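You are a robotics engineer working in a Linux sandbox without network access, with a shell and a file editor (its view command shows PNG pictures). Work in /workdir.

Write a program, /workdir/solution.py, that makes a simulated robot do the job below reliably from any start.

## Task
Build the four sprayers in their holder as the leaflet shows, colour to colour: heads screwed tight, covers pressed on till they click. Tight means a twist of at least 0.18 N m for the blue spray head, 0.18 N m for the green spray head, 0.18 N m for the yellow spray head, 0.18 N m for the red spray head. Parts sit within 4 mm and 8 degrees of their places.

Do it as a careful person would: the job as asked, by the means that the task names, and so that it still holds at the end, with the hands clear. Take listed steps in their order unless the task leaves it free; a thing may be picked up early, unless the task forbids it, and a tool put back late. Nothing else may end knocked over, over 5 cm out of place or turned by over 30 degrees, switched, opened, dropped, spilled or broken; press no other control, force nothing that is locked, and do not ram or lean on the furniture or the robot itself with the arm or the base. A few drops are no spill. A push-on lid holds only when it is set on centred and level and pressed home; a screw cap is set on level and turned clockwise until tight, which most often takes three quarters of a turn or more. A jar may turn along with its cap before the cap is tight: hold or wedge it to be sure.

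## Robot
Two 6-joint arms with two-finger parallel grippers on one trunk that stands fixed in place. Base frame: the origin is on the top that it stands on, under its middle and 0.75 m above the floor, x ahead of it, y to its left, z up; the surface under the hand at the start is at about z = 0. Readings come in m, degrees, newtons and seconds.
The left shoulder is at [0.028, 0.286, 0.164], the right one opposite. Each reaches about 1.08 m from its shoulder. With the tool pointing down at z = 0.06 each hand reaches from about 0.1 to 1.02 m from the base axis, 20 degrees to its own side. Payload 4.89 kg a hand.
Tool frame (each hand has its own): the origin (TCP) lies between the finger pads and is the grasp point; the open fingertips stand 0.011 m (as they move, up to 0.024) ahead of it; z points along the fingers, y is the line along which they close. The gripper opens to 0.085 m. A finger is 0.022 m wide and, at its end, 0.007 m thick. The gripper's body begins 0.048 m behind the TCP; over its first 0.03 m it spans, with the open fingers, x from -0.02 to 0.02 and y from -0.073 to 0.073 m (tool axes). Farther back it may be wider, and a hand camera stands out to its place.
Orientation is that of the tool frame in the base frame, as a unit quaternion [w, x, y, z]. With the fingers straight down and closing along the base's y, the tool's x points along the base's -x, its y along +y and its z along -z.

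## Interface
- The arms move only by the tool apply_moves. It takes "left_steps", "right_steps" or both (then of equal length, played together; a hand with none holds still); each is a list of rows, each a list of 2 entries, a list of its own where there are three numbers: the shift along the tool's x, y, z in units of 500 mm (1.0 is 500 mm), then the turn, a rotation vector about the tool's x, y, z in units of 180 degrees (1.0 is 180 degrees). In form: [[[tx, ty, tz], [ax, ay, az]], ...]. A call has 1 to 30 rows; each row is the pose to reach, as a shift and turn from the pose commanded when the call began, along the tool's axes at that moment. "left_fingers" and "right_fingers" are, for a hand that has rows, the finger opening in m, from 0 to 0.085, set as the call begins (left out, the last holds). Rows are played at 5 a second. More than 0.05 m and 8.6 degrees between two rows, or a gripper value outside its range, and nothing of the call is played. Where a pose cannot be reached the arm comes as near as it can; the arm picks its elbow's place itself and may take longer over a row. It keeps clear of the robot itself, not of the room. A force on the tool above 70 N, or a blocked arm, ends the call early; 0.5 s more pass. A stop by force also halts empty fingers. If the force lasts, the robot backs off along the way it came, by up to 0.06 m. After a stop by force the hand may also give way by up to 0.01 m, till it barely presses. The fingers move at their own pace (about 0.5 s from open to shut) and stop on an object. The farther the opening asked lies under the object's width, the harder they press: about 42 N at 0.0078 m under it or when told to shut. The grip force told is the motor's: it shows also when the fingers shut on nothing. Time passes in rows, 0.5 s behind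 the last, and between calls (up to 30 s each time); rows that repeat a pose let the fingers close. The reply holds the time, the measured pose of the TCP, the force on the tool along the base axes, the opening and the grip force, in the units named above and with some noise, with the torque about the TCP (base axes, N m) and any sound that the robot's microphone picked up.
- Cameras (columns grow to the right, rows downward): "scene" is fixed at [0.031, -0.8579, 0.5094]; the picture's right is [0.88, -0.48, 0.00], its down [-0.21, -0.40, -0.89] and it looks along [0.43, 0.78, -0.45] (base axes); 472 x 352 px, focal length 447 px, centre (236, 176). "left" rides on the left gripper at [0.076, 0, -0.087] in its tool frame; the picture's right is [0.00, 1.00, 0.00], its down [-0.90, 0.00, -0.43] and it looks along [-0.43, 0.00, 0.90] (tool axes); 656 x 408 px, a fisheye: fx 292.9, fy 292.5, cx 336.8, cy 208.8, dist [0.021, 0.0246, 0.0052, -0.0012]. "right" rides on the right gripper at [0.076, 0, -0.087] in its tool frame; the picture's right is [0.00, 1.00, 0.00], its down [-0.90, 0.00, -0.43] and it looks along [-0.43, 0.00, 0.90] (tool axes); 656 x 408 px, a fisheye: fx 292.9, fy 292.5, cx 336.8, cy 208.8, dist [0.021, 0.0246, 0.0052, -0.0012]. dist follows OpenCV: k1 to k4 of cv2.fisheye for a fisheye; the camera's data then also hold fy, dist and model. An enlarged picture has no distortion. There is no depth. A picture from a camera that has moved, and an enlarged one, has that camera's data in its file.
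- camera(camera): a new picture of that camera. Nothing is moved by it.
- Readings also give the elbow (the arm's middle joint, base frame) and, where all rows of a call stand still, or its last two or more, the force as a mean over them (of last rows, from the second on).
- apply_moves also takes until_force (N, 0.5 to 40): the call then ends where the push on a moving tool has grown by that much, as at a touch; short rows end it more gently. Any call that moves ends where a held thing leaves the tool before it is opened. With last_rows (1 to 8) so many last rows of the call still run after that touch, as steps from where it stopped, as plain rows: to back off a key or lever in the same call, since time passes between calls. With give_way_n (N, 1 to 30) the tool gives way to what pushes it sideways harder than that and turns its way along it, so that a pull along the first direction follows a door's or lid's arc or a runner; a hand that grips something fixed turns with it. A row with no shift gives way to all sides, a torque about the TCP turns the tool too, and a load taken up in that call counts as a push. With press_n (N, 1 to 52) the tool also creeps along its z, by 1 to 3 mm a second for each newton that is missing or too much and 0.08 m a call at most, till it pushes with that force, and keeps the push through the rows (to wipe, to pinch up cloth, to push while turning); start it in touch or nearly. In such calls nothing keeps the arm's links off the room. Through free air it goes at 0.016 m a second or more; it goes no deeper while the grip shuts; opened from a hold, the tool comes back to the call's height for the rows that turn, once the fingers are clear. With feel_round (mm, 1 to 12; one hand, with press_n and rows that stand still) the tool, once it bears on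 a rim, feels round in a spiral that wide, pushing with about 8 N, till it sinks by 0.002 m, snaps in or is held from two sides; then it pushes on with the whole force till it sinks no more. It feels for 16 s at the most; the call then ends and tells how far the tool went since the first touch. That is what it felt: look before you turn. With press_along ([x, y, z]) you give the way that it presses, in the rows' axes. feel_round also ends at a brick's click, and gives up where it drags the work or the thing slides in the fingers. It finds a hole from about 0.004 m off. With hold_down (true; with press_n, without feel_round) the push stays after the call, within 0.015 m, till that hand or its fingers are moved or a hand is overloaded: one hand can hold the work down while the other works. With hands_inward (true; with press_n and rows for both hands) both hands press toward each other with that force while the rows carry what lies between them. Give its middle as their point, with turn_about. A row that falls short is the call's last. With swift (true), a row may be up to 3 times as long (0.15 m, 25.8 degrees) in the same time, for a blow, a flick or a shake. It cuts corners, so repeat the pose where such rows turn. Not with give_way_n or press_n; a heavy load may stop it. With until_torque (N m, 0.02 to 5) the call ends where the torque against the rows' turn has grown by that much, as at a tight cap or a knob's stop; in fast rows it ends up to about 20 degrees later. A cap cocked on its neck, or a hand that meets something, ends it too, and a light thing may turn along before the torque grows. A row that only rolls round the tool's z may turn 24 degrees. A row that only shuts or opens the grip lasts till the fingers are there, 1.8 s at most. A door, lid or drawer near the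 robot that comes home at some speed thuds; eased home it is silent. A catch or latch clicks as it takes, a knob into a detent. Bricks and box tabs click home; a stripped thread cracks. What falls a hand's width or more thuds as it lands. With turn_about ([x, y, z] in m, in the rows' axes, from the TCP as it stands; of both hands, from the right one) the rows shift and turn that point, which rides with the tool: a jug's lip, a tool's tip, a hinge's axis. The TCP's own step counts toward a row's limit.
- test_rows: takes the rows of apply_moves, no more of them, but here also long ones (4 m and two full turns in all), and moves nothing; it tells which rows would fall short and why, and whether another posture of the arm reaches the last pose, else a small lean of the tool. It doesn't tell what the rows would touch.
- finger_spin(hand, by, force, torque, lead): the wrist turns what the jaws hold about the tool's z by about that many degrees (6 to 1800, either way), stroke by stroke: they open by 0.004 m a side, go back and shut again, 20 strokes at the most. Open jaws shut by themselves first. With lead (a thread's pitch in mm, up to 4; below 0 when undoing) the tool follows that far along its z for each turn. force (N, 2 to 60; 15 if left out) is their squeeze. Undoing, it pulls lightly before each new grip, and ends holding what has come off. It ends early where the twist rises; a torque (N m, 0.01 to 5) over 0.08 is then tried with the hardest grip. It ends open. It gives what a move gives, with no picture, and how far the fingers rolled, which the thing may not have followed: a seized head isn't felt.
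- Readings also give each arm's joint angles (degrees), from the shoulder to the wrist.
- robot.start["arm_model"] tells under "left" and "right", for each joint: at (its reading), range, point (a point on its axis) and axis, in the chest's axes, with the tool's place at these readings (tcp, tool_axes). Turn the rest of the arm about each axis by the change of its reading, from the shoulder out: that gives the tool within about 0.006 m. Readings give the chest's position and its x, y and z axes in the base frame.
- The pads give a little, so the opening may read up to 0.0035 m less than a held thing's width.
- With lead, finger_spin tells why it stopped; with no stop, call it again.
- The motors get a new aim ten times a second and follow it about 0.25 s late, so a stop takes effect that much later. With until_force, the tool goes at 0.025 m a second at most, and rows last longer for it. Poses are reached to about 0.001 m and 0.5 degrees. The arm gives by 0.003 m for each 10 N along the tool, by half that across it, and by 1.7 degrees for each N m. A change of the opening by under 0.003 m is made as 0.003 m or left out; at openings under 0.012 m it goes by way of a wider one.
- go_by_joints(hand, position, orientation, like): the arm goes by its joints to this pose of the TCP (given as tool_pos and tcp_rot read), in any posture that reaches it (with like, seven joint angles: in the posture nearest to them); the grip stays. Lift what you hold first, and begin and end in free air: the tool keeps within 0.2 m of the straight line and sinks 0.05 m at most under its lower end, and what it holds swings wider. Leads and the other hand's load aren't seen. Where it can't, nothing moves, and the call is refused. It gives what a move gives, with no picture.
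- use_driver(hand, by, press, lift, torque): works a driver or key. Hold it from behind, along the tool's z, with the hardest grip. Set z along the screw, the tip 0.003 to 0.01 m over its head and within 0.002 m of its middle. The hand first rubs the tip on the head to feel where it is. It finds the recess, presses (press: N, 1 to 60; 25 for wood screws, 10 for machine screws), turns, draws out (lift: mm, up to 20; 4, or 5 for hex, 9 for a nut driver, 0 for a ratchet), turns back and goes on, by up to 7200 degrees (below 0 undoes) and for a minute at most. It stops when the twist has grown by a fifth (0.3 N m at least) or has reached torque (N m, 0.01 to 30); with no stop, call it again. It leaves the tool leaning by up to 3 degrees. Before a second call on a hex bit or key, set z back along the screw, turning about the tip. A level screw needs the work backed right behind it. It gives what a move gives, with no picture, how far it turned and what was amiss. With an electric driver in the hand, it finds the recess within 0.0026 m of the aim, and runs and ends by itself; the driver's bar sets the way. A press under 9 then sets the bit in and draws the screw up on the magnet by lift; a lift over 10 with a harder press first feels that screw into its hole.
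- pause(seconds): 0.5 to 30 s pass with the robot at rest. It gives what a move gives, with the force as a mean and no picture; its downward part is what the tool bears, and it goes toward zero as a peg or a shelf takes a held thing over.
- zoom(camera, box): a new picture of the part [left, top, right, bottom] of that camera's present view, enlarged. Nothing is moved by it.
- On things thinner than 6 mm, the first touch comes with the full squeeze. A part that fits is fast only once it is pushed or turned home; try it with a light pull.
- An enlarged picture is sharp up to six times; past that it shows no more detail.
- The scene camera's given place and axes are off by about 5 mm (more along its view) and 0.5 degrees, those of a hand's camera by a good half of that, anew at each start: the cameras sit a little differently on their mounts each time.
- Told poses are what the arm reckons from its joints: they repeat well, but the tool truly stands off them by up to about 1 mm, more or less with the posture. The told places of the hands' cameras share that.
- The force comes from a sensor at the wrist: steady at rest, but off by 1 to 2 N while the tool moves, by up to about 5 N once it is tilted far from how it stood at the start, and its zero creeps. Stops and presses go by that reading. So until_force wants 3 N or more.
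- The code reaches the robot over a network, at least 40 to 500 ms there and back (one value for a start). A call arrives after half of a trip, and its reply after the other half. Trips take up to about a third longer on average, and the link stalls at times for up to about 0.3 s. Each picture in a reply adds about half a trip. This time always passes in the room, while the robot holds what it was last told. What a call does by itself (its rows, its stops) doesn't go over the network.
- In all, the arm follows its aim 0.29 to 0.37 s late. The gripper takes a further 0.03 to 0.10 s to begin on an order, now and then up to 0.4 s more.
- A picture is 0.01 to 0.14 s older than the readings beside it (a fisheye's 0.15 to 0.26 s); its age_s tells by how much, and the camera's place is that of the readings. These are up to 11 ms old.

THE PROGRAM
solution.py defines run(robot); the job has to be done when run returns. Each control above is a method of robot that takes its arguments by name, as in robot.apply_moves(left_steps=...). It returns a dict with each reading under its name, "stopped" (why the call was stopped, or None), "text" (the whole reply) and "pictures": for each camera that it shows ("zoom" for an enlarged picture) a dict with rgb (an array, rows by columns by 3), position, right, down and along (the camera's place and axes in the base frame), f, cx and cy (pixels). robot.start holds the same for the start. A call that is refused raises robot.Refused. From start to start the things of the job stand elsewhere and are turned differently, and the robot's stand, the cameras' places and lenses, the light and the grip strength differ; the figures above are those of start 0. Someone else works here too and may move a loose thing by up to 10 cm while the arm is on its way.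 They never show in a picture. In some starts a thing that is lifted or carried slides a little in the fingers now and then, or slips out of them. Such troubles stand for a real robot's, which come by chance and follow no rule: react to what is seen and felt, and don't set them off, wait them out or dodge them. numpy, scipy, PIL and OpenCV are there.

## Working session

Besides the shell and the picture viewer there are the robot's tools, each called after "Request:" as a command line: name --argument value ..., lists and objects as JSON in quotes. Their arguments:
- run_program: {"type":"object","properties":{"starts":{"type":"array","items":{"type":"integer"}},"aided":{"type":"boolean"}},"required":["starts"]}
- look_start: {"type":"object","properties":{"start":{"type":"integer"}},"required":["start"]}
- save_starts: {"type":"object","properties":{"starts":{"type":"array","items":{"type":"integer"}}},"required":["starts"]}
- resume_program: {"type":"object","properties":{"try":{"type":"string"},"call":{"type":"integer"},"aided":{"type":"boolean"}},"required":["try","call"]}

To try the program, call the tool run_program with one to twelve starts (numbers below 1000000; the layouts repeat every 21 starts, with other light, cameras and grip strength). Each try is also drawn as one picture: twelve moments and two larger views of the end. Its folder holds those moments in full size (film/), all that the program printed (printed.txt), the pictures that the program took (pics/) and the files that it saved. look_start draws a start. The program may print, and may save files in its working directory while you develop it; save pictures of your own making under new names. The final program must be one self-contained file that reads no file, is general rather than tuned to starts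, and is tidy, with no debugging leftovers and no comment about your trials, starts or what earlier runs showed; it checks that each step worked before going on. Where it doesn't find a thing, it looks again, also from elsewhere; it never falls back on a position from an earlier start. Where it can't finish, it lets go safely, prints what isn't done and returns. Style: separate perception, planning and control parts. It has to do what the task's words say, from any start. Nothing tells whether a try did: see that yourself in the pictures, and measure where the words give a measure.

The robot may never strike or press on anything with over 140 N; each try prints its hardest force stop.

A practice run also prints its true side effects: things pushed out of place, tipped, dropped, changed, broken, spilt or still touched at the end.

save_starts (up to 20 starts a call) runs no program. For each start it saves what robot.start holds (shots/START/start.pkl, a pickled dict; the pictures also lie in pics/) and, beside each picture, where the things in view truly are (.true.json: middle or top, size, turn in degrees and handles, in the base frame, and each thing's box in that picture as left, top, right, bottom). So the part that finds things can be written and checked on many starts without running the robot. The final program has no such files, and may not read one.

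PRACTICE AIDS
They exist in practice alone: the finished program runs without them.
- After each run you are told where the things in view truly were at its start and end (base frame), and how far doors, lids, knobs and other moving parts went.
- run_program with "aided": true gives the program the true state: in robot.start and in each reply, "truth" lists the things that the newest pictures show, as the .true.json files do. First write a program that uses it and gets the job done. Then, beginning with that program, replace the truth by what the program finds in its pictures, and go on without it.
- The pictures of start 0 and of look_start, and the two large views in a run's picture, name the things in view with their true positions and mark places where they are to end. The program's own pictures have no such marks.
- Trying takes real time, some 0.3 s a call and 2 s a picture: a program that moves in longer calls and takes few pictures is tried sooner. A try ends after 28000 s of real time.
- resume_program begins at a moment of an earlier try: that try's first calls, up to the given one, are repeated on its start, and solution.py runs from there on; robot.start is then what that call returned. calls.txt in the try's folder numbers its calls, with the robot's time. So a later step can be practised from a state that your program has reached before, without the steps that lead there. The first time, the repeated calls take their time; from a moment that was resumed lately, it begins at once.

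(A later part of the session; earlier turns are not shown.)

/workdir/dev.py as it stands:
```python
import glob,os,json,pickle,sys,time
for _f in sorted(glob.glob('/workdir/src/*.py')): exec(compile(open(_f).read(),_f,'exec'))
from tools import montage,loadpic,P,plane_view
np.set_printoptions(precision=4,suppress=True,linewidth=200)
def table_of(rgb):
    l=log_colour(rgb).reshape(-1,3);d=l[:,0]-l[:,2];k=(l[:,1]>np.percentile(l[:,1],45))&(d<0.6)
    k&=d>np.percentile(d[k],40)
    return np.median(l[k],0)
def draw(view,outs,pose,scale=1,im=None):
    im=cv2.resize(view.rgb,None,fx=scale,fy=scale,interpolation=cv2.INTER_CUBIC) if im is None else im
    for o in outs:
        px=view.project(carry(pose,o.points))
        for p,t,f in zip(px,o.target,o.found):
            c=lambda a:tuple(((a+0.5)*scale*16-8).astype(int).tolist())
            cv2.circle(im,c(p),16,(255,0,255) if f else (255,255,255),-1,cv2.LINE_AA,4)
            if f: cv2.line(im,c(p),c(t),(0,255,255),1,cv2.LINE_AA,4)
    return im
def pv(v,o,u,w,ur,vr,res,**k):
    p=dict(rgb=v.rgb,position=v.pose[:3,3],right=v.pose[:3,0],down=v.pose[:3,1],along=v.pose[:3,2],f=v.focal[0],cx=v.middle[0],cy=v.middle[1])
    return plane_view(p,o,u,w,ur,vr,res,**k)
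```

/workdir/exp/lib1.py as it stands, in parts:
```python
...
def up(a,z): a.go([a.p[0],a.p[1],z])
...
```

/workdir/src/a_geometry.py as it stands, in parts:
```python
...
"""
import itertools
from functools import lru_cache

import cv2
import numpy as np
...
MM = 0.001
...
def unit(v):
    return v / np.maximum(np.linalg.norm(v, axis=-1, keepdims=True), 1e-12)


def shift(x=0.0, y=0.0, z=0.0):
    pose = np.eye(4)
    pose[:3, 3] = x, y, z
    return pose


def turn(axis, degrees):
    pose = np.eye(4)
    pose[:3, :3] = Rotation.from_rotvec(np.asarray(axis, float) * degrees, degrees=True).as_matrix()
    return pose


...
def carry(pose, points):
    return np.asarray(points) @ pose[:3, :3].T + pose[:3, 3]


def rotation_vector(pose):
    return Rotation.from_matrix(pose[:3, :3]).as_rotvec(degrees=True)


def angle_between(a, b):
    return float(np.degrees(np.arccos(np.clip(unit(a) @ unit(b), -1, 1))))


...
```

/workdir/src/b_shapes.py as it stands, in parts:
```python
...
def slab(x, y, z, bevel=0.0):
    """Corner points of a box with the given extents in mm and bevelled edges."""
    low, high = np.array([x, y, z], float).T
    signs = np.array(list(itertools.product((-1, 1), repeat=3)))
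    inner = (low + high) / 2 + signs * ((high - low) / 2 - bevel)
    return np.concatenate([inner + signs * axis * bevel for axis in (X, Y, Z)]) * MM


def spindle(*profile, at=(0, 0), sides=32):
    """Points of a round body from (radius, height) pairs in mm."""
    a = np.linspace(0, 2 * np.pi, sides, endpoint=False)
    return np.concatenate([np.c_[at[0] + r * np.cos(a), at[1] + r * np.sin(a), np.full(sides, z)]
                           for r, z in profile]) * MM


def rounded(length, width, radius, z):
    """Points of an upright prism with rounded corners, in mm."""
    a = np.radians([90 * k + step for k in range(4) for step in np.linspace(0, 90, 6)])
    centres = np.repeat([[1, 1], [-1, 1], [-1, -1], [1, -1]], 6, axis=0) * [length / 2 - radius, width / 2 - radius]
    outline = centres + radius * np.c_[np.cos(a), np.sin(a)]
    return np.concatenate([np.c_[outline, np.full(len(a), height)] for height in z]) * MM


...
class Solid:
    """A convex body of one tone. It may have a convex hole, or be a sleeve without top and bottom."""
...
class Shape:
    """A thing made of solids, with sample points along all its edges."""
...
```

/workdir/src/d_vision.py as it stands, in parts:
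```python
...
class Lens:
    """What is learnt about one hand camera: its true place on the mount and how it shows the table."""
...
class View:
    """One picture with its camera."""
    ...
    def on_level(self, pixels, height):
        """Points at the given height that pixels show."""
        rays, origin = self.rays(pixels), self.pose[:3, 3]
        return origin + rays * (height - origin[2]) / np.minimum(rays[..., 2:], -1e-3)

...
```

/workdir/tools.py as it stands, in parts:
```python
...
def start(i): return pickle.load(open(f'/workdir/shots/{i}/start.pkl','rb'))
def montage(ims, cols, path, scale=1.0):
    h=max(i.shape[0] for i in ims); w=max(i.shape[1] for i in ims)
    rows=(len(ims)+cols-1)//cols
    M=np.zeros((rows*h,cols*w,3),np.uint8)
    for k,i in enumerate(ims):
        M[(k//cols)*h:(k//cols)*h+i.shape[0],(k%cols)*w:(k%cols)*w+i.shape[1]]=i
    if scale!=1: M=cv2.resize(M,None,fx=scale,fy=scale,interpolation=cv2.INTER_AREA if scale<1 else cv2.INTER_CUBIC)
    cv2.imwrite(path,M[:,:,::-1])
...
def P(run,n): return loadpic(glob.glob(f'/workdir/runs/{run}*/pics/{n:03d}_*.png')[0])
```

View /workdir/tmp/a.png

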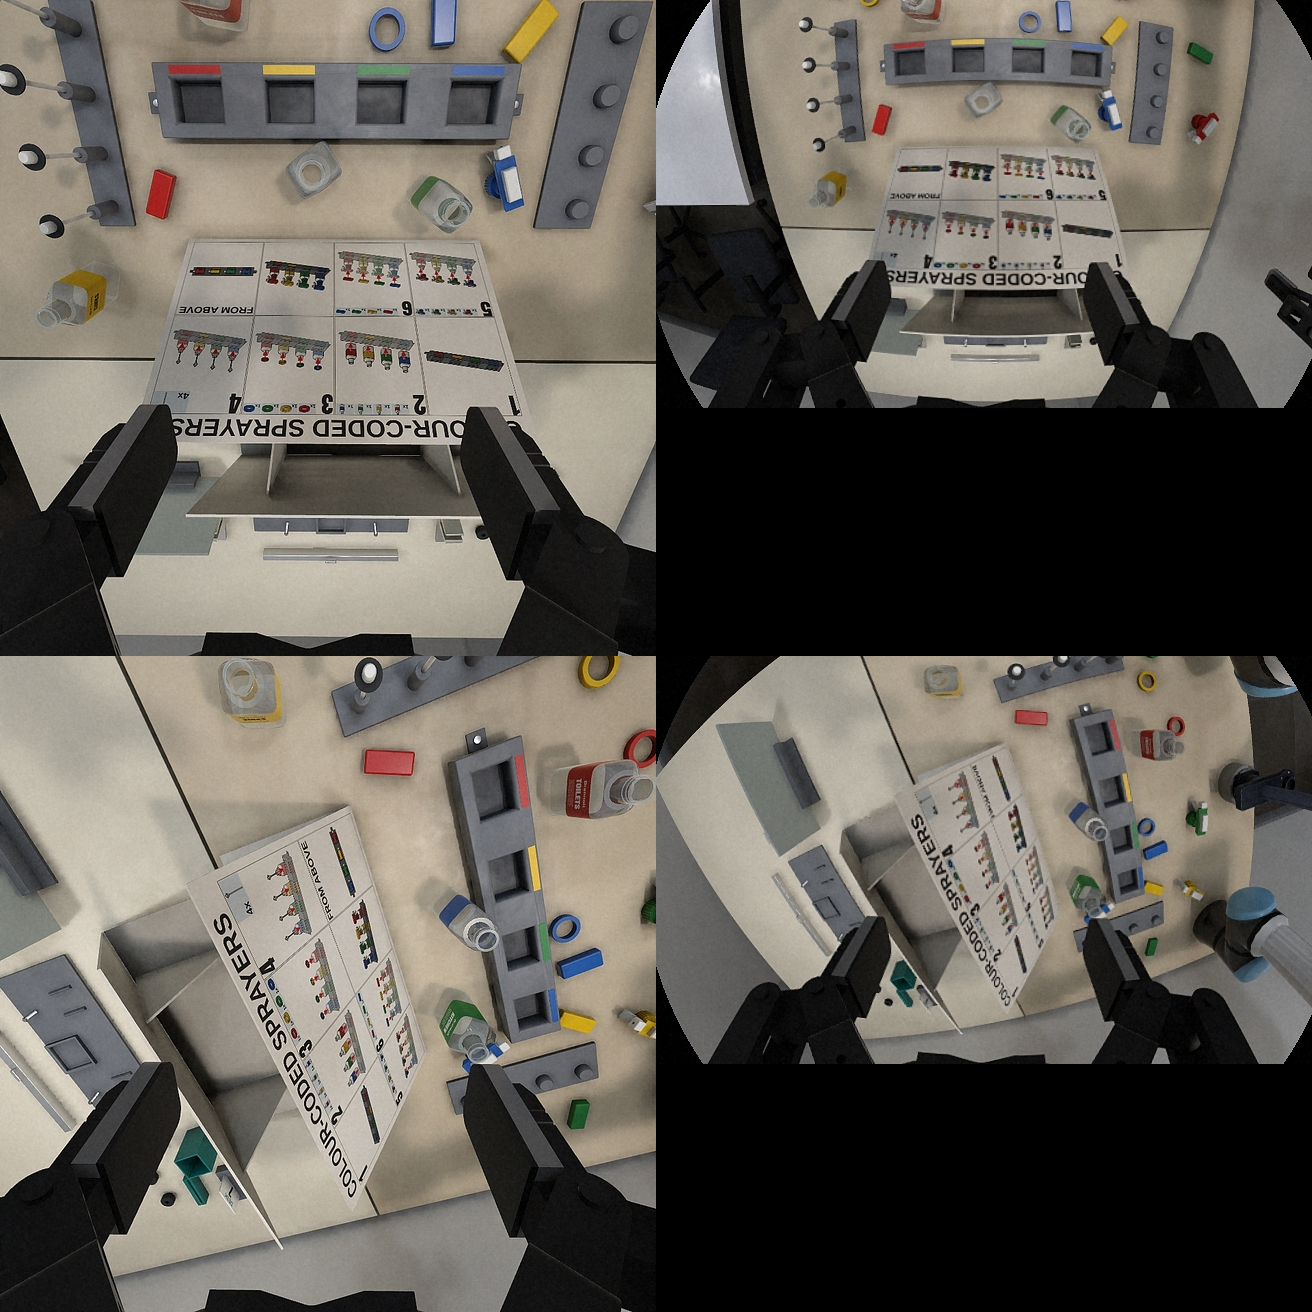

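```bash
cd /workdir; cat > t.py <<'E'
from dev import *
lens=Lens();lens.correction,T=pickle.load(open('tmp/cal18.pkl','rb'))
a=View(P('007',65),lens);b=View(P('007',68),lens)
print(T[:3,3])
print('foot',a.on_level([[189,239],[476,238]],0.003),b.on_level([[349,150]],0.003))
for z in (0.2,0.22,0.24,0.26,0.28):
    print(z,a.on_level([[200,443],[450,443]],z).ravel(),b.on_level([[187,227],[353,554]],z).ravel(),'back',a.on_level([[187,516]],z),b.on_level([[98,312],[281,593]],z).ravel())
print(b.on_level([[219,202],[346,155]],0.003))
print(a.on_level([[10,359],[640,361]],0))
E
python t.py
```

```text
[ 0.3454 -0.0205  0.    ]
foot [[ 0.5197 -0.231   0.003 ]
 [ 0.5157  0.1849  0.003 ]] [[ 0.5202 -0.2293  0.003 ]]
0.2 [ 0.7259 -0.1848  0.2     0.723   0.1224  0.2   ] [ 0.6925 -0.2252  0.2     0.6906  0.2712  0.2   ] back [[ 0.8535 -0.2191  0.2   ]] [ 0.8224 -0.1784  0.2     0.8234  0.3196  0.2   ]
0.22 [ 0.7084 -0.1768  0.22    0.7057  0.1147  0.22  ] [ 0.6846 -0.2266  0.22    0.6827  0.2445  0.22  ] back [[ 0.8295 -0.2093  0.22  ]] [ 0.8078 -0.1821  0.22    0.8087  0.2904  0.22  ]
0.24 [ 0.6909 -0.1688  0.24    0.6883  0.107   0.24  ] [ 0.6766 -0.228   0.24    0.6749  0.2178  0.24  ] back [[ 0.8054 -0.1995  0.24  ]] [ 0.7932 -0.1859  0.24    0.7941  0.2612  0.24  ]
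0.26 [ 0.6734 -0.1607  0.26    0.671   0.0994  0.26  ] [ 0.6687 -0.2293  0.26    0.667   0.191   0.26  ] back [[ 0.7814 -0.1897  0.26  ]] [ 0.7786 -0.1896  0.26    0.7795  0.232   0.26  ]
0.28 [ 0.6559 -0.1527  0.28    0.6536  0.0917  0.28  ] [ 0.6607 -0.2307  0.28    0.6592  0.1643  0.28  ] back [[ 0.7574 -0.1799  0.28  ]] [ 0.764  -0.1934  0.28    0.7648  0.2028  0.28  ]
[[ 0.7122 -0.2275  0.003 ]
 [ 0.5259 -0.2249  0.003 ]]
[[ 0.724  -0.5611  0.    ]
 [ 0.7196  0.4915  0.    ]]
```

```bash
cd /workdir; cat > t.py <<'E'
from dev import *
from tools import start
for i in range(20):
    s=start(i);m=s['arm_model']
    if i==0: print(list(s.keys()));print(m['right'].keys() if isinstance(m['right'],dict) else m['right'])
    j=m['right']['joints'] if 'joints' in m['right'] else None
    print(i,np.array(j[0]['point']),np.array(m['left']['joints'][0]['point']),np.array(s['chest position']),np.round(s['pictures']['scene']['position'],2),np.round(s['left_joint angles']),np.round(s['right_joint angles']))
lens=Lens()
a=View(P('007',73),lens);b=View(P('007',77),lens)
ims=[pv(v,(0,0,z),-Y,X,(-0.38,-0.2),(0.22,0.54),0.0005,grid=0.01,lab=0.02) for v,z in ((a,0.008),(b,0.008),(a,0.026),(b,0.026))]
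montage(ims,4,'tmp/a.png')
E
python t.py
```

```text
['stopped', 'text', 'time_s', 'left_tool_pos', 'left_tcp_rot', 'left_force', 'left_ft_torque', 'left_gripper_width', 'left_grasp_force', 'left_joint angles', 'left_elbow', 'right_tool_pos', 'right_tcp_rot', 'right_force', 'right_ft_torque', 'right_gripper_width', 'right_grasp_force', 'right_joint angles', 'right_elbow', 'chest position', 'chest axes', 'pictures', 'arm_model']
dict_keys(['at', 'range', 'point', 'axis', 'slides', 'tcp', 'tool_axes'])Traceback (most recent call last):
  File "/workdir/t.py", line 7, in <module>
    print(i,np.array(j[0]['point']),np.array(m['left']['joints'][0]['point']),np.array(s['chest position']),np.round(s['pictures']['scene']['position'],2),np.round(s['left_joint angles']),np.round(s['right_joint angles']))
                     ~^^^
TypeError: 'NoneType' object is not subscriptable
```

```bash
cd /workdir; cat > t.py <<'E'
from dev import *
from tools import start
for i in range(20):
    s=start(i);m=s['arm_model']
    print(i,np.array(m['right']['point'][0]),np.array(m['left']['point'][0]),np.array(s['chest position']).round(3),np.round(s['pictures']['scene']['position'],2),np.round(s['left_tool_pos'],2),np.round(s['right_tool_pos'],2))
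lens=Lens()
a=View(P('007',73),lens);b=View(P('007',77),lens)
ims=[pv(v,(0,0,z),-Y,X,(-0.38,-0.2),(0.22,0.54),0.0005,grid=0.01,lab=0.02) for v,z in ((a,0.008),(b,0.008),(a,0.026),(b,0.026))]
montage(ims,4,'tmp/a.png')
E
python t.py
```

```text
0 [ 0.06 -0.42  0.  ] [0.06 0.42 0.  ] [-0.     0.     0.164] [ 0.03 -0.86  0.51] [0.57 0.16 0.32] [ 0.58 -0.32  0.3 ]
1 [ 0.06 -0.42  0.  ] [0.06 0.42 0.  ] [-0.    -0.     0.164] [-0.04  0.14  1.14] [0.54 0.15 0.36] [ 0.55 -0.4   0.38]
2 [ 0.06 -0.42  0.  ] [0.06 0.42 0.  ] [-0.     0.     0.164] [-0.02  0.07  1.07] [0.52 0.21 0.35] [ 0.51 -0.24  0.35]
3 [ 0.06 -0.42  0.  ] [0.06 0.42 0.  ] [-0.    -0.     0.164] [-0.01 -0.21  1.12] [0.63 0.09 0.3 ] [ 0.46 -0.4   0.37]
4 [ 0.06 -0.42  0.  ] [0.06 0.42 0.  ] [-0.    -0.     0.164] [-0.56 -1.86  1.08] [0.54 0.14 0.33] [ 0.51 -0.23  0.35]
5 [ 0.06 -0.42  0.  ] [0.06 0.42 0.  ] [-0.     0.     0.164] [ 0.05 -0.83  0.68] [0.54 0.17 0.31] [ 0.57 -0.27  0.39]
6 [ 0.06 -0.42  0.  ] [0.06 0.42 0.  ] [ 0.    -0.     0.164] [ 0.02 -0.05  1.17] [0.56 0.03 0.34] [ 0.49 -0.48  0.31]
7 [ 0.06 -0.42  0.  ] [0.06 0.42 0.  ] [-0.    -0.     0.164] [0.   0.31 1.03] [0.5  0.26 0.32] [ 0.54 -0.16  0.38]
8 [ 0.06 -0.42  0.  ] [0.06 0.42 0.  ] [0.    0.    0.164] [0.03 0.25 1.09] [0.57 0.26 0.37] [ 0.56 -0.27  0.3 ]
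9 [ 0.06 -0.42  0.  ] [0.06 0.42 0.  ] [0.    0.    0.164] [ 0.01 -0.17  1.11] [0.57 0.2  0.33] [ 0.51 -0.36  0.3 ]
10 [ 0.06 -0.42  0.  ] [0.06 0.42 0.  ] [-0.     0.     0.164] [-0.19  0.16  1.44] [0.46 0.1  0.39] [ 0.49 -0.28  0.31]
11 [ 0.06 -0.42  0.  ] [0.06 0.42 0.  ] [-0.     0.     0.164] [-0.01 -0.16  1.15] [0.56 0.05 0.32] [ 0.45 -0.47  0.3 ]
12 [ 0.06 -0.42  0.  ] [0.06 0.42 0.  ] [-0.    -0.     0.164] [0.03 0.04 1.09] [0.6  0.2  0.31] [ 0.56 -0.22  0.32]
13 [ 0.06 -0.42  0.  ] [0.06 0.42 0.  ] [-0.    -0.     0.164] [-0.1   0.01  0.84] [0.55 0.5  0.38] [ 0.55 -0.08  0.37]
14 [ 0.06 -0.42  0.  ] [0.06 0.42 0.  ] [0.    0.    0.164] [-0.02  0.1   1.18] [ 0.56 -0.    0.35] [ 0.59 -0.53  0.38]
15 [ 0.06 -0.42  0.  ] [0.06 0.42 0.  ] [-0.    -0.     0.164] [-0.6  -1.32  0.84] [0.54 0.15 0.3 ] [ 0.48 -0.29  0.35]
16 [ 0.06 -0.42  0.  ] [0.06 0.42 0.  ] [ 0.    -0.     0.164] [-0.1  -0.    0.84] [0.54 0.16 0.3 ] [ 0.65 -0.28  0.3 ]
17 [ 0.06 -0.42  0.  ] [0.06 0.42 0.  ] [0.    0.    0.164] [ 0.05 -0.9   0.38] [0.52 0.22 0.34] [ 0.53 -0.2   0.34]
18 [ 0.06 -0.42  0.  ] [0.06 0.42 0.  ] [ 0.    -0.     0.164] [-0.1  -1.05  0.93] [0.59 0.15 0.32] [ 0.59 -0.39  0.34]
19 [ 0.06 -0.42  0.  ] [0.06 0.42 0.  ] [-0.    -0.     0.164] [0.01 0.02 1.13] [0.43 0.61 0.29] [ 0.56 -0.    0.32]
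```

View /workdir/tmp/a.png

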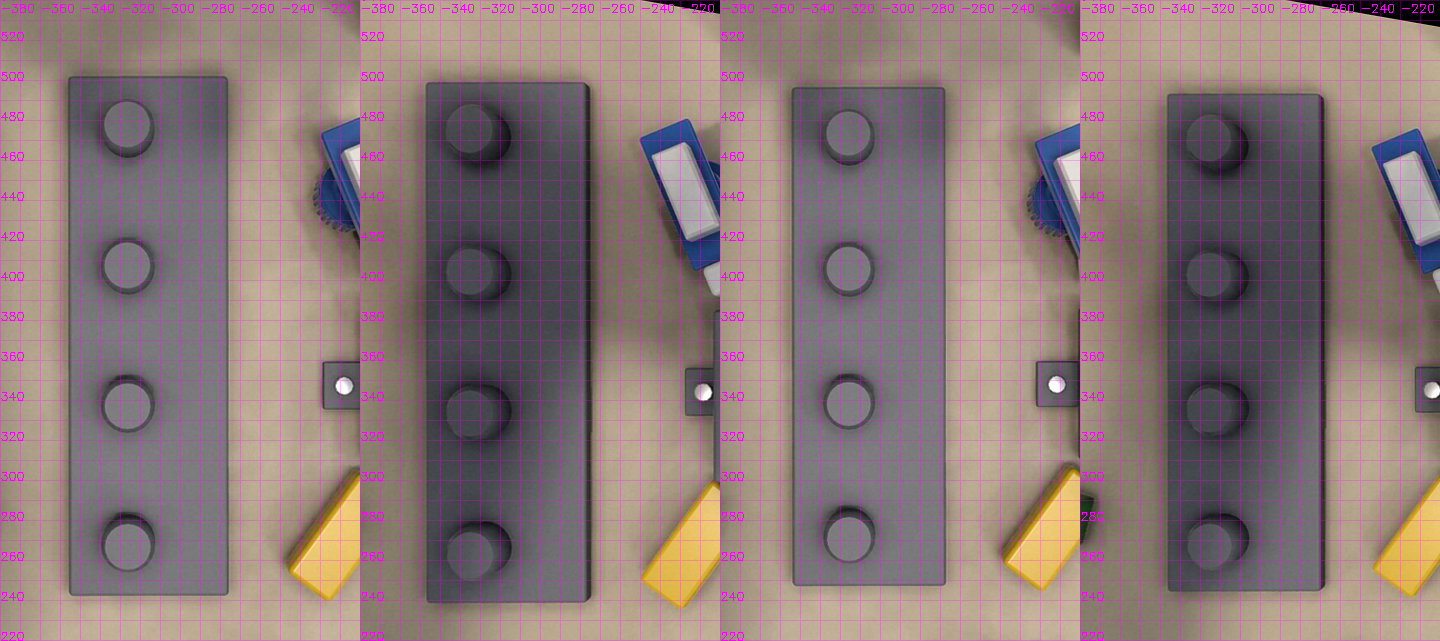

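```bash
cd /workdir; cat > src/c_models.py <<'E'


def upright_round(tone, *profile, hole=None, at=(0, 0)):
    return Solid(spindle(*profile, at=at), tone, hole=hole and spindle(*hole), corner=99)


# A place at which the fingers can close on a part: the middle between the two contacts (mm, in the
# part's axes), the closing axis, the width there (mm), how far past that middle the fingertips may
# go (mm, best first), and a cost that ranks it among the part's other pinches.
Pinch = namedtuple("Pinch", "point axis width depths cost")


@dataclass(eq=False)
class Kind:
    """A kind of thing. A part's origin is the middle of its foot, and z is up when it is fitted."""
    name: str
    shape: Shape
    tones: tuple = (OWN,)     # the tones by which it is seen
    period: float = 360       # it looks the same after this turn about z
    rests: tuple = (-Z,)      # directions that can point down when it lies about
    pinches: tuple = ()
    base: str = ""            # the kind that it is fitted onto
    seat: float = 0.0         # height of its origin above the table once it is fitted
    rise: float = 0.06        # how far above its seat it is clear of everything that it enters
    slant: float = 60         # how far the tool may lean when it is fitted


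POCKET_PITCH = 109.6 * MM
HOLDER = Kind("holder", Shape(
    Solid(slab((-213, 213), (-39, 39), (0, 38.7)), GREY),
    Solid(slab((-233, 233), (-12, 12), (0, 9)), GREY),
    *(Solid(slab((-30, 30), (-37, -27.7), (38.7, 39)) + (k - 1.5) * POCKET_PITCH * X, colour)
      for k, colour in enumerate(COLOURS))), tones=COLOURS)
RACK = Kind("tube rack", Shape(
    Solid(slab((-130, 130), (-24, 24), (0, 8)), GREY),
    *(upright_round(GREY, (8.5, 8), (8.5, 58), at=(68.3 * (k - 1.5), 0)) for k in range(4)), spacing=3 * MM),
    tones=(GREY,), period=180)
STAND = Kind("head stand", Shape(
    Solid(slab((-130, 130), (-40, 40), (0, 8)), GREY),
    *(upright_round(GREY, (13.5, 8), (11.5, 24), at=(68.3 * (k - 1.5), 10)) for k in range(4)), spacing=3 * MM),
    tones=(GREY,))

BOTTLE = Kind("bottle", Shape(
    Solid(rounded(56.2, 44.2, 13, (47, 96)), OWN, sleeve=True, corner=13),
    Solid(rounded(56, 44, 13, (0, 110)), CLEAR, corner=13),
    Solid(rounded(44, 38, 15, (110, 118)), CLEAR, corner=15),
    upright_round(CLEAR, (13.7, 118), (13.7, 146))),
    period=180, rests=(-Z, -Y, -X), base="holder", seat=0.006,
    pinches=(Pinch((0, 0, 92), Y, 44, (9, 2), 0), Pinch((0, 0, 92), X, 56, (9, 2), 0.6),
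             Pinch((0, 0, 132), Y, 27, (9,), 3), Pinch((0, 0, 132), X, 27, (9,), 3),
             Pinch((0, 0, 132), unit(X + Y), 27, (9,), 3), Pinch((0, 0, 132), unit(X - Y), 27, (9,), 3)))
RING = Kind("neck ring", Shape(upright_round(OWN, (20.7, 0), (20.7, 11), hole=((14.65, 0), (14.65, 11)))),
            period=0, base="holder", seat=0.122, pinches=(Pinch((0, 0, 5.5), Y, 41.4, (2.5, 0, -2), 0),))
TUBE = Kind("dip tube", Shape(
    upright_round(WHITE, (2.4, 0), (2.4, 126)),
    upright_round(WHITE, (2.4, 126), (8, 136.5)),
    upright_round(BLACK, (12.7, 136.5), (12.7, 139)),
    upright_round(WHITE, (6, 139), (6, 151))),
    tones=(BLACK,), period=0, rests=(-Z, unit(-X - 0.075 * Z)), base="holder", seat=0.016, rise=0.16,
    pinches=(Pinch((0, 0, 146), Y, 12, (3.5, 0), 0),))
HEAD = Kind("spray head", Shape(
    upright_round(OWN, (17.5, 0), (17.5, 18.8), (17.1, 22.2)),
    upright_round(OWN, (12.25, 22.2), (12.25, 33.6)),
    Solid(np.r_[slab((-22.7, 31.1), (-10.75, 10.75), (33.6, 33.7)), slab((-27.6, 35.9), (-12, 12), (46.4, 46.5))], OWN),
    Solid(slab((26.3, 34.4), (-6, 6), (20, 34.5)), OWN),
    Solid(np.r_[slab((26.3, 34.4), (-6, 6), (20, 20.1)), slab((39, 43), (-6.75, 6.75), (4, 4.1))], OWN),
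    Solid(slab((-15.5, 23.65), (-7.85, 7.85), (46.5, 57.3), 0.8), WHITE),
    Solid(slab((36, 50.4), (-7.85, 7.85), (35, 50.2), 0.8), WHITE)),
    rests=(-Z, unit(Y + 0.18 * Z), unit(-Y + 0.18 * Z), Z, unit(-X - 0.22 * Z), unit(X - 0.24 * Z)),
    base="dip tube", seat=0.134, slant=5,
    pinches=(Pinch((0, 0, 40), Y, 24, (7, 4), 0), Pinch((11.4, 0, 44), X, 78, (8, 5, 2), 4)))
COVER = Kind("pump cover", Shape(Solid(slab((-30.4, 30.4), (-13.1, 13.1), (0, 15.5), 1.2), OWN)),
             period=180, rests=(-Z, -Y), base="spray head", seat=0.181, rise=0.05, slant=20,
             pinches=(Pinch((0, 0, 8), Y, 26.2, (5, 2), 0), Pinch((0, 0, 8), X, 60.8, (5, 2), 2)))
STEPS = (BOTTLE, RING, TUBE, HEAD, COVER)


@dataclass(eq=False)
class Thing:
    kind: Kind
    colour: str = ""
    pose: np.ndarray = None   # None while its place is not known
    fitted: bool = False

    def __str__(self):
        return f"{self.colour} {self.kind.name}".strip()

    @property
    def tones(self):
        return tuple(self.colour if tone == OWN else tone for tone in self.kind.tones)

    @property
    def centre(self):
        return carry(self.pose, self.kind.shape.centre)


def resting(shape, down, yaw=0.0, level=0.0):
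    """The pose of a shape that lies with the given direction down, its centre above the origin."""
    axis = np.cross(down, -Z)
    pose = turn(Z, yaw) @ turn(unit(axis) if axis.any() else X, angle_between(down, -Z))
    centre = carry(pose, shape.centre)
    return shift(-centre[0], -centre[1], level - carry(pose, shape.corners)[:, 2].min()) @ pose


def balls(start, end, count, radius):
    """A row of spheres (x, y, z, radius) from start to end."""
    centres = np.linspace(start, end, count, axis=-2)
    return np.concatenate([centres, np.full((*centres.shape[:-1], 1), radius)], -1)


def finger_joint(opening):
    """Where the joint behind a finger pad stands in the tool's y and z, in mm."""
    swing = opening / MM / 2 - 5.7
    return np.array([0, 13.2 + swing, np.sqrt(57.5 ** 2 - swing ** 2) - 77.5])


def fingertip(opening):
    """How far the fingertips stand ahead of the TCP."""
    return (finger_joint(opening)[2] + 44.5) * MM


@lru_cache(maxsize=None)
def hand_spheres(opening):
    """The gripper and its camera as spheres in the tool frame."""
    half, tip, joint = opening / MM / 2, fingertip(opening) / MM, finger_joint(opening)
    knuckle = joint + [0, 18, -6.5]
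    root = np.array([0, 55.2, -63.5]) + np.array([0, 6.9, -23.8]) * opening / 0.085
    finger = np.concatenate(
        [balls((x, half + 3.75, tip - 3.75), (x, half + 3.75, tip - 33.75), 5, 3.75) for x in (-7.25, 0, 7.25)]
        + [balls((0, half + 7.5, tip - 12.5), (0, half + 7.5, tip - 36), 4, 7.5), balls(knuckle, root, 4, 10)]
        + [balls(joint + x * X, knuckle + x * X, 2, 7.5) for x in (-7, 7)]
        + [balls(joint + x * X, (x, 13.2, -77.5), 5, 6.5) for x in (-12, 12)])
    body = np.concatenate([
        balls((0, -10, -69.5), (0, 10, -69.5), 2, 20), balls((0, -28, -92), (0, 28, -92), 2, 28),
        balls((0, 0, -112), (0, 0, -150), 2, 40), balls((-40, 0, -104), (79, 0, -103), 4, 27)])
    return np.concatenate([finger, finger * [1, -1, 1, 1], body]) * MM


def carry_spheres(poses, spheres):
    """Spheres carried by one pose or by an array of poses."""
    centres = spheres[:, :3] @ np.swapaxes(poses[..., :3, :3], -1, -2) + poses[..., None, :3, 3]
    return np.concatenate([centres, np.broadcast_to(spheres[:, 3:], (*centres.shape[:-1], 1))], -1)


class Linkage:
    """One six-joint arm, elbow up. The left one is the mirror image of the right one."""

    UPPER, FORE, OFFSET, WRIST, TOOL = 0.425, 0.392, 0.134, 0.1, 0.242
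    LOW, HIGH = np.array([-130, -60, 12, -60, 18, -172]), np.array([160, 105, 156, 265, 162, 172])

    def __init__(self, side, start):
        self.side = side
        self.mirror = np.array([1, 1 if side == "right" else -1, 1])
        self.shoulder = np.add(start["chest position"], start["arm_model"][side]["point"][0]) * self.mirror

    def _frames(self, joints):
        pan, lift, bend, pitch, yaw, roll = np.moveaxis(np.radians(joints), -1, 0)[..., None]
        out, across = np.cos(pan) * X + np.sin(pan) * Y, np.cos(pan) * Y - np.sin(pan) * X
        elbow = self.shoulder + self.UPPER * (np.sin(lift) * out + np.cos(lift) * Z)
        cuff = elbow + self.FORE * (np.sin(lift + bend) * out + np.cos(lift + bend) * Z)
        link = np.cos(lift + bend - pitch) * out - np.sin(lift + bend - pitch) * Z
        z = np.cos(yaw) * across + np.sin(yaw) * np.cross(across, link)
        x = -np.cos(roll) * link - np.sin(roll) * np.cross(z, link)
        return across, elbow, cuff, link, cuff + self.OFFSET * across + self.WRIST * link, x, z

    def pose(self, joints):
        """The tool's pose at the given joint angles (any leading dimensions)."""
        *_, wrist, x, z = self._frames(joints)
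        x, z, point = x * self.mirror, z * self.mirror, (wrist + self.TOOL * z) * self.mirror
        top = np.stack([x, np.cross(z, x), z, point], -1)
        return np.concatenate([top, np.broadcast_to([0, 0, 0, 1], (*top.shape[:-2], 1, 4))], -2)

    def solve(self, poses):
        """Joint angles for tool poses; NaN where a pose is out of reach."""
        x, z, point = (np.asarray(poses)[..., :3, k] * self.mirror for k in (0, 2, 3))
        wrist = point - self.TOOL * z - self.shoulder
        with np.errstate(invalid="ignore"):
            radius = np.hypot(wrist[..., 0], wrist[..., 1])
            pan = np.arctan2(wrist[..., 1], wrist[..., 0]) - np.arcsin(self.OFFSET / radius)
            pan = (pan + 0.9 * np.pi) % (2 * np.pi) - 0.9 * np.pi
            out = np.cos(pan)[..., None] * X + np.sin(pan)[..., None] * Y
            across = np.cross(Z, out)
            link = unit(np.cross(z, across))
            cuff = wrist - self.OFFSET * across - self.WRIST * link
            reach, height = (cuff * out).sum(-1), cuff[..., 2]
            bend = np.arccos((reach ** 2 + height ** 2 - self.UPPER ** 2 - self.FORE ** 2) / (2 * self.UPPER * self.FORE))
            lift = np.arctan2(reach, height) - np.arctan2(self.FORE * np.sin(bend), self.UPPER + self.FORE * np.cos(bend))
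            pitch = lift + bend + np.arctan2(link[..., 2], (link * out).sum(-1))
            roll = np.arctan2(-(x * np.cross(z, link)).sum(-1), -(x * link).sum(-1))
            joints = np.degrees(np.stack([pan, lift, bend, pitch, np.arccos((z * across).sum(-1)), roll], -1))
            valid = np.all((joints > self.LOW) & (joints < self.HIGH), -1) & (radius > 0.19)
        return np.where(valid[..., None], joints, np.nan)

    def spheres(self, joints):
        """The shoulder and upper arm, the forearm, and the wrist, each as spheres."""
        across, elbow, cuff, link, wrist, _, z = self._frames(joints)
        shoulder = self.shoulder + 0 * elbow
        upper = [balls(shoulder - 0.1 * Z, shoulder, 3, 0.066), balls(shoulder + 0.05 * across, shoulder + 0.15 * across, 3, 0.066),
                 balls(shoulder + 0.138 * across, elbow + 0.138 * across, 10, 0.058)]
        fore = [balls(elbow + 0.15 * across, elbow, 4, 0.066), balls(elbow + 0.007 * across, cuff + 0.007 * across, 10, 0.048)]
        hand = [balls(cuff - 0.01 * across, cuff + self.OFFSET * across, 4, 0.048),
                balls(cuff + self.OFFSET * across - 0.02 * link, wrist, 4, 0.048), balls(wrist - 0.02 * z, wrist + 0.08 * z, 3, 0.046)]
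        return [np.concatenate(part, -2) * [*self.mirror, 1] for part in (upper, fore, hand)]

    def all_spheres(self, joints, opening):
        return np.concatenate([*self.spheres(joints), carry_spheres(self.pose(joints), hand_spheres(opening))], -2)
E
python - <<'E'
import re
p='/workdir/src/a_geometry.py';s=open(p).read()
s=s.replace("import itertools\nfrom functools import lru_cache","import itertools\nfrom collections import namedtuple\nfrom dataclasses import dataclass\nfrom functools import lru_cache")
open(p,'w').write(s)
E
cat > t.py <<'E'
from dev import *
from tools import start
for i in (0,13,19):
  s=start(i)
  for side in ('left','right'):
    L=Linkage(side,s);q=np.delete(s[side+'_joint angles'],2)
    T=L.pose(q);print(T[:3,3]-s[side+'_tool_pos'],rotation_vector(T),L.solve(T)-q)
rng=np.random.default_rng(0);q=rng.uniform(L.LOW,L.HIGH,(1000,6));r=L.solve(L.pose(q));ok=np.isfinite(r[:,0]);print(ok.mean(),(np.abs(r-q)[ok].max(1)<1e-6).mean(), np.abs(L.pose(r[ok])-L.pose(q[ok])).max())
print(L.all_spheres(q[:5],0.05).shape,len(hand_spheres(0.05)))
for k in STEPS: print(k.name,len(k.shape.points),k.shape.centre,[resting(k.shape,d)[2,3].round(4) for d in k.rests])
E
python t.py
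```

```text
[-0.0001  0.0008  0.0002] [   0. -180.    0.] [-0.  0.  0.  0.  0. -0.]
[0.0002 0.0008 0.    ] [  -0. -180.   -0.] [0. 0. 0. 0. 0. 0.]
[ 0.      0.     -0.0003] [  -0.314  -179.9089    0.0659] [-0. -0.  0.  0.  0. -0.]
[-0.0002  0.     -0.0001] [   0. -180.    0.] [-0. -0.  0.  0.  0. -0.]
[-0.      0.0003  0.0008] [  0.     179.9302   0.1126] [-0.  0. -0.  0.  0.  0.]
[-0.0002  0.0002 -0.0005] [ -0.     179.9118   0.074 ] [ 0. -0.  0.  0.  0.  0.]
0.722 0.96398891966759 9.992007221626409e-16
(5, 125, 4) 84
bottle 1040 [0.    0.    0.073] [np.float64(0.0), np.float64(0.0221), np.float64(0.0281)]
neck ring 544 [0.     0.     0.0055] [np.float64(0.0)]
dip tube 3584 [0.     0.     0.0755] [np.float64(0.0), np.float64(0.0025)]
spray head 2263 [0.0114 0.     0.0286] [np.float64(0.0), np.float64(0.0208), np.float64(0.0208), np.float64(0.0573), np.float64(0.0171), np.float64(0.0409)]
pump cover 536 [0.     0.     0.0077] [np.float64(-0.0), np.float64(0.0131)]
```

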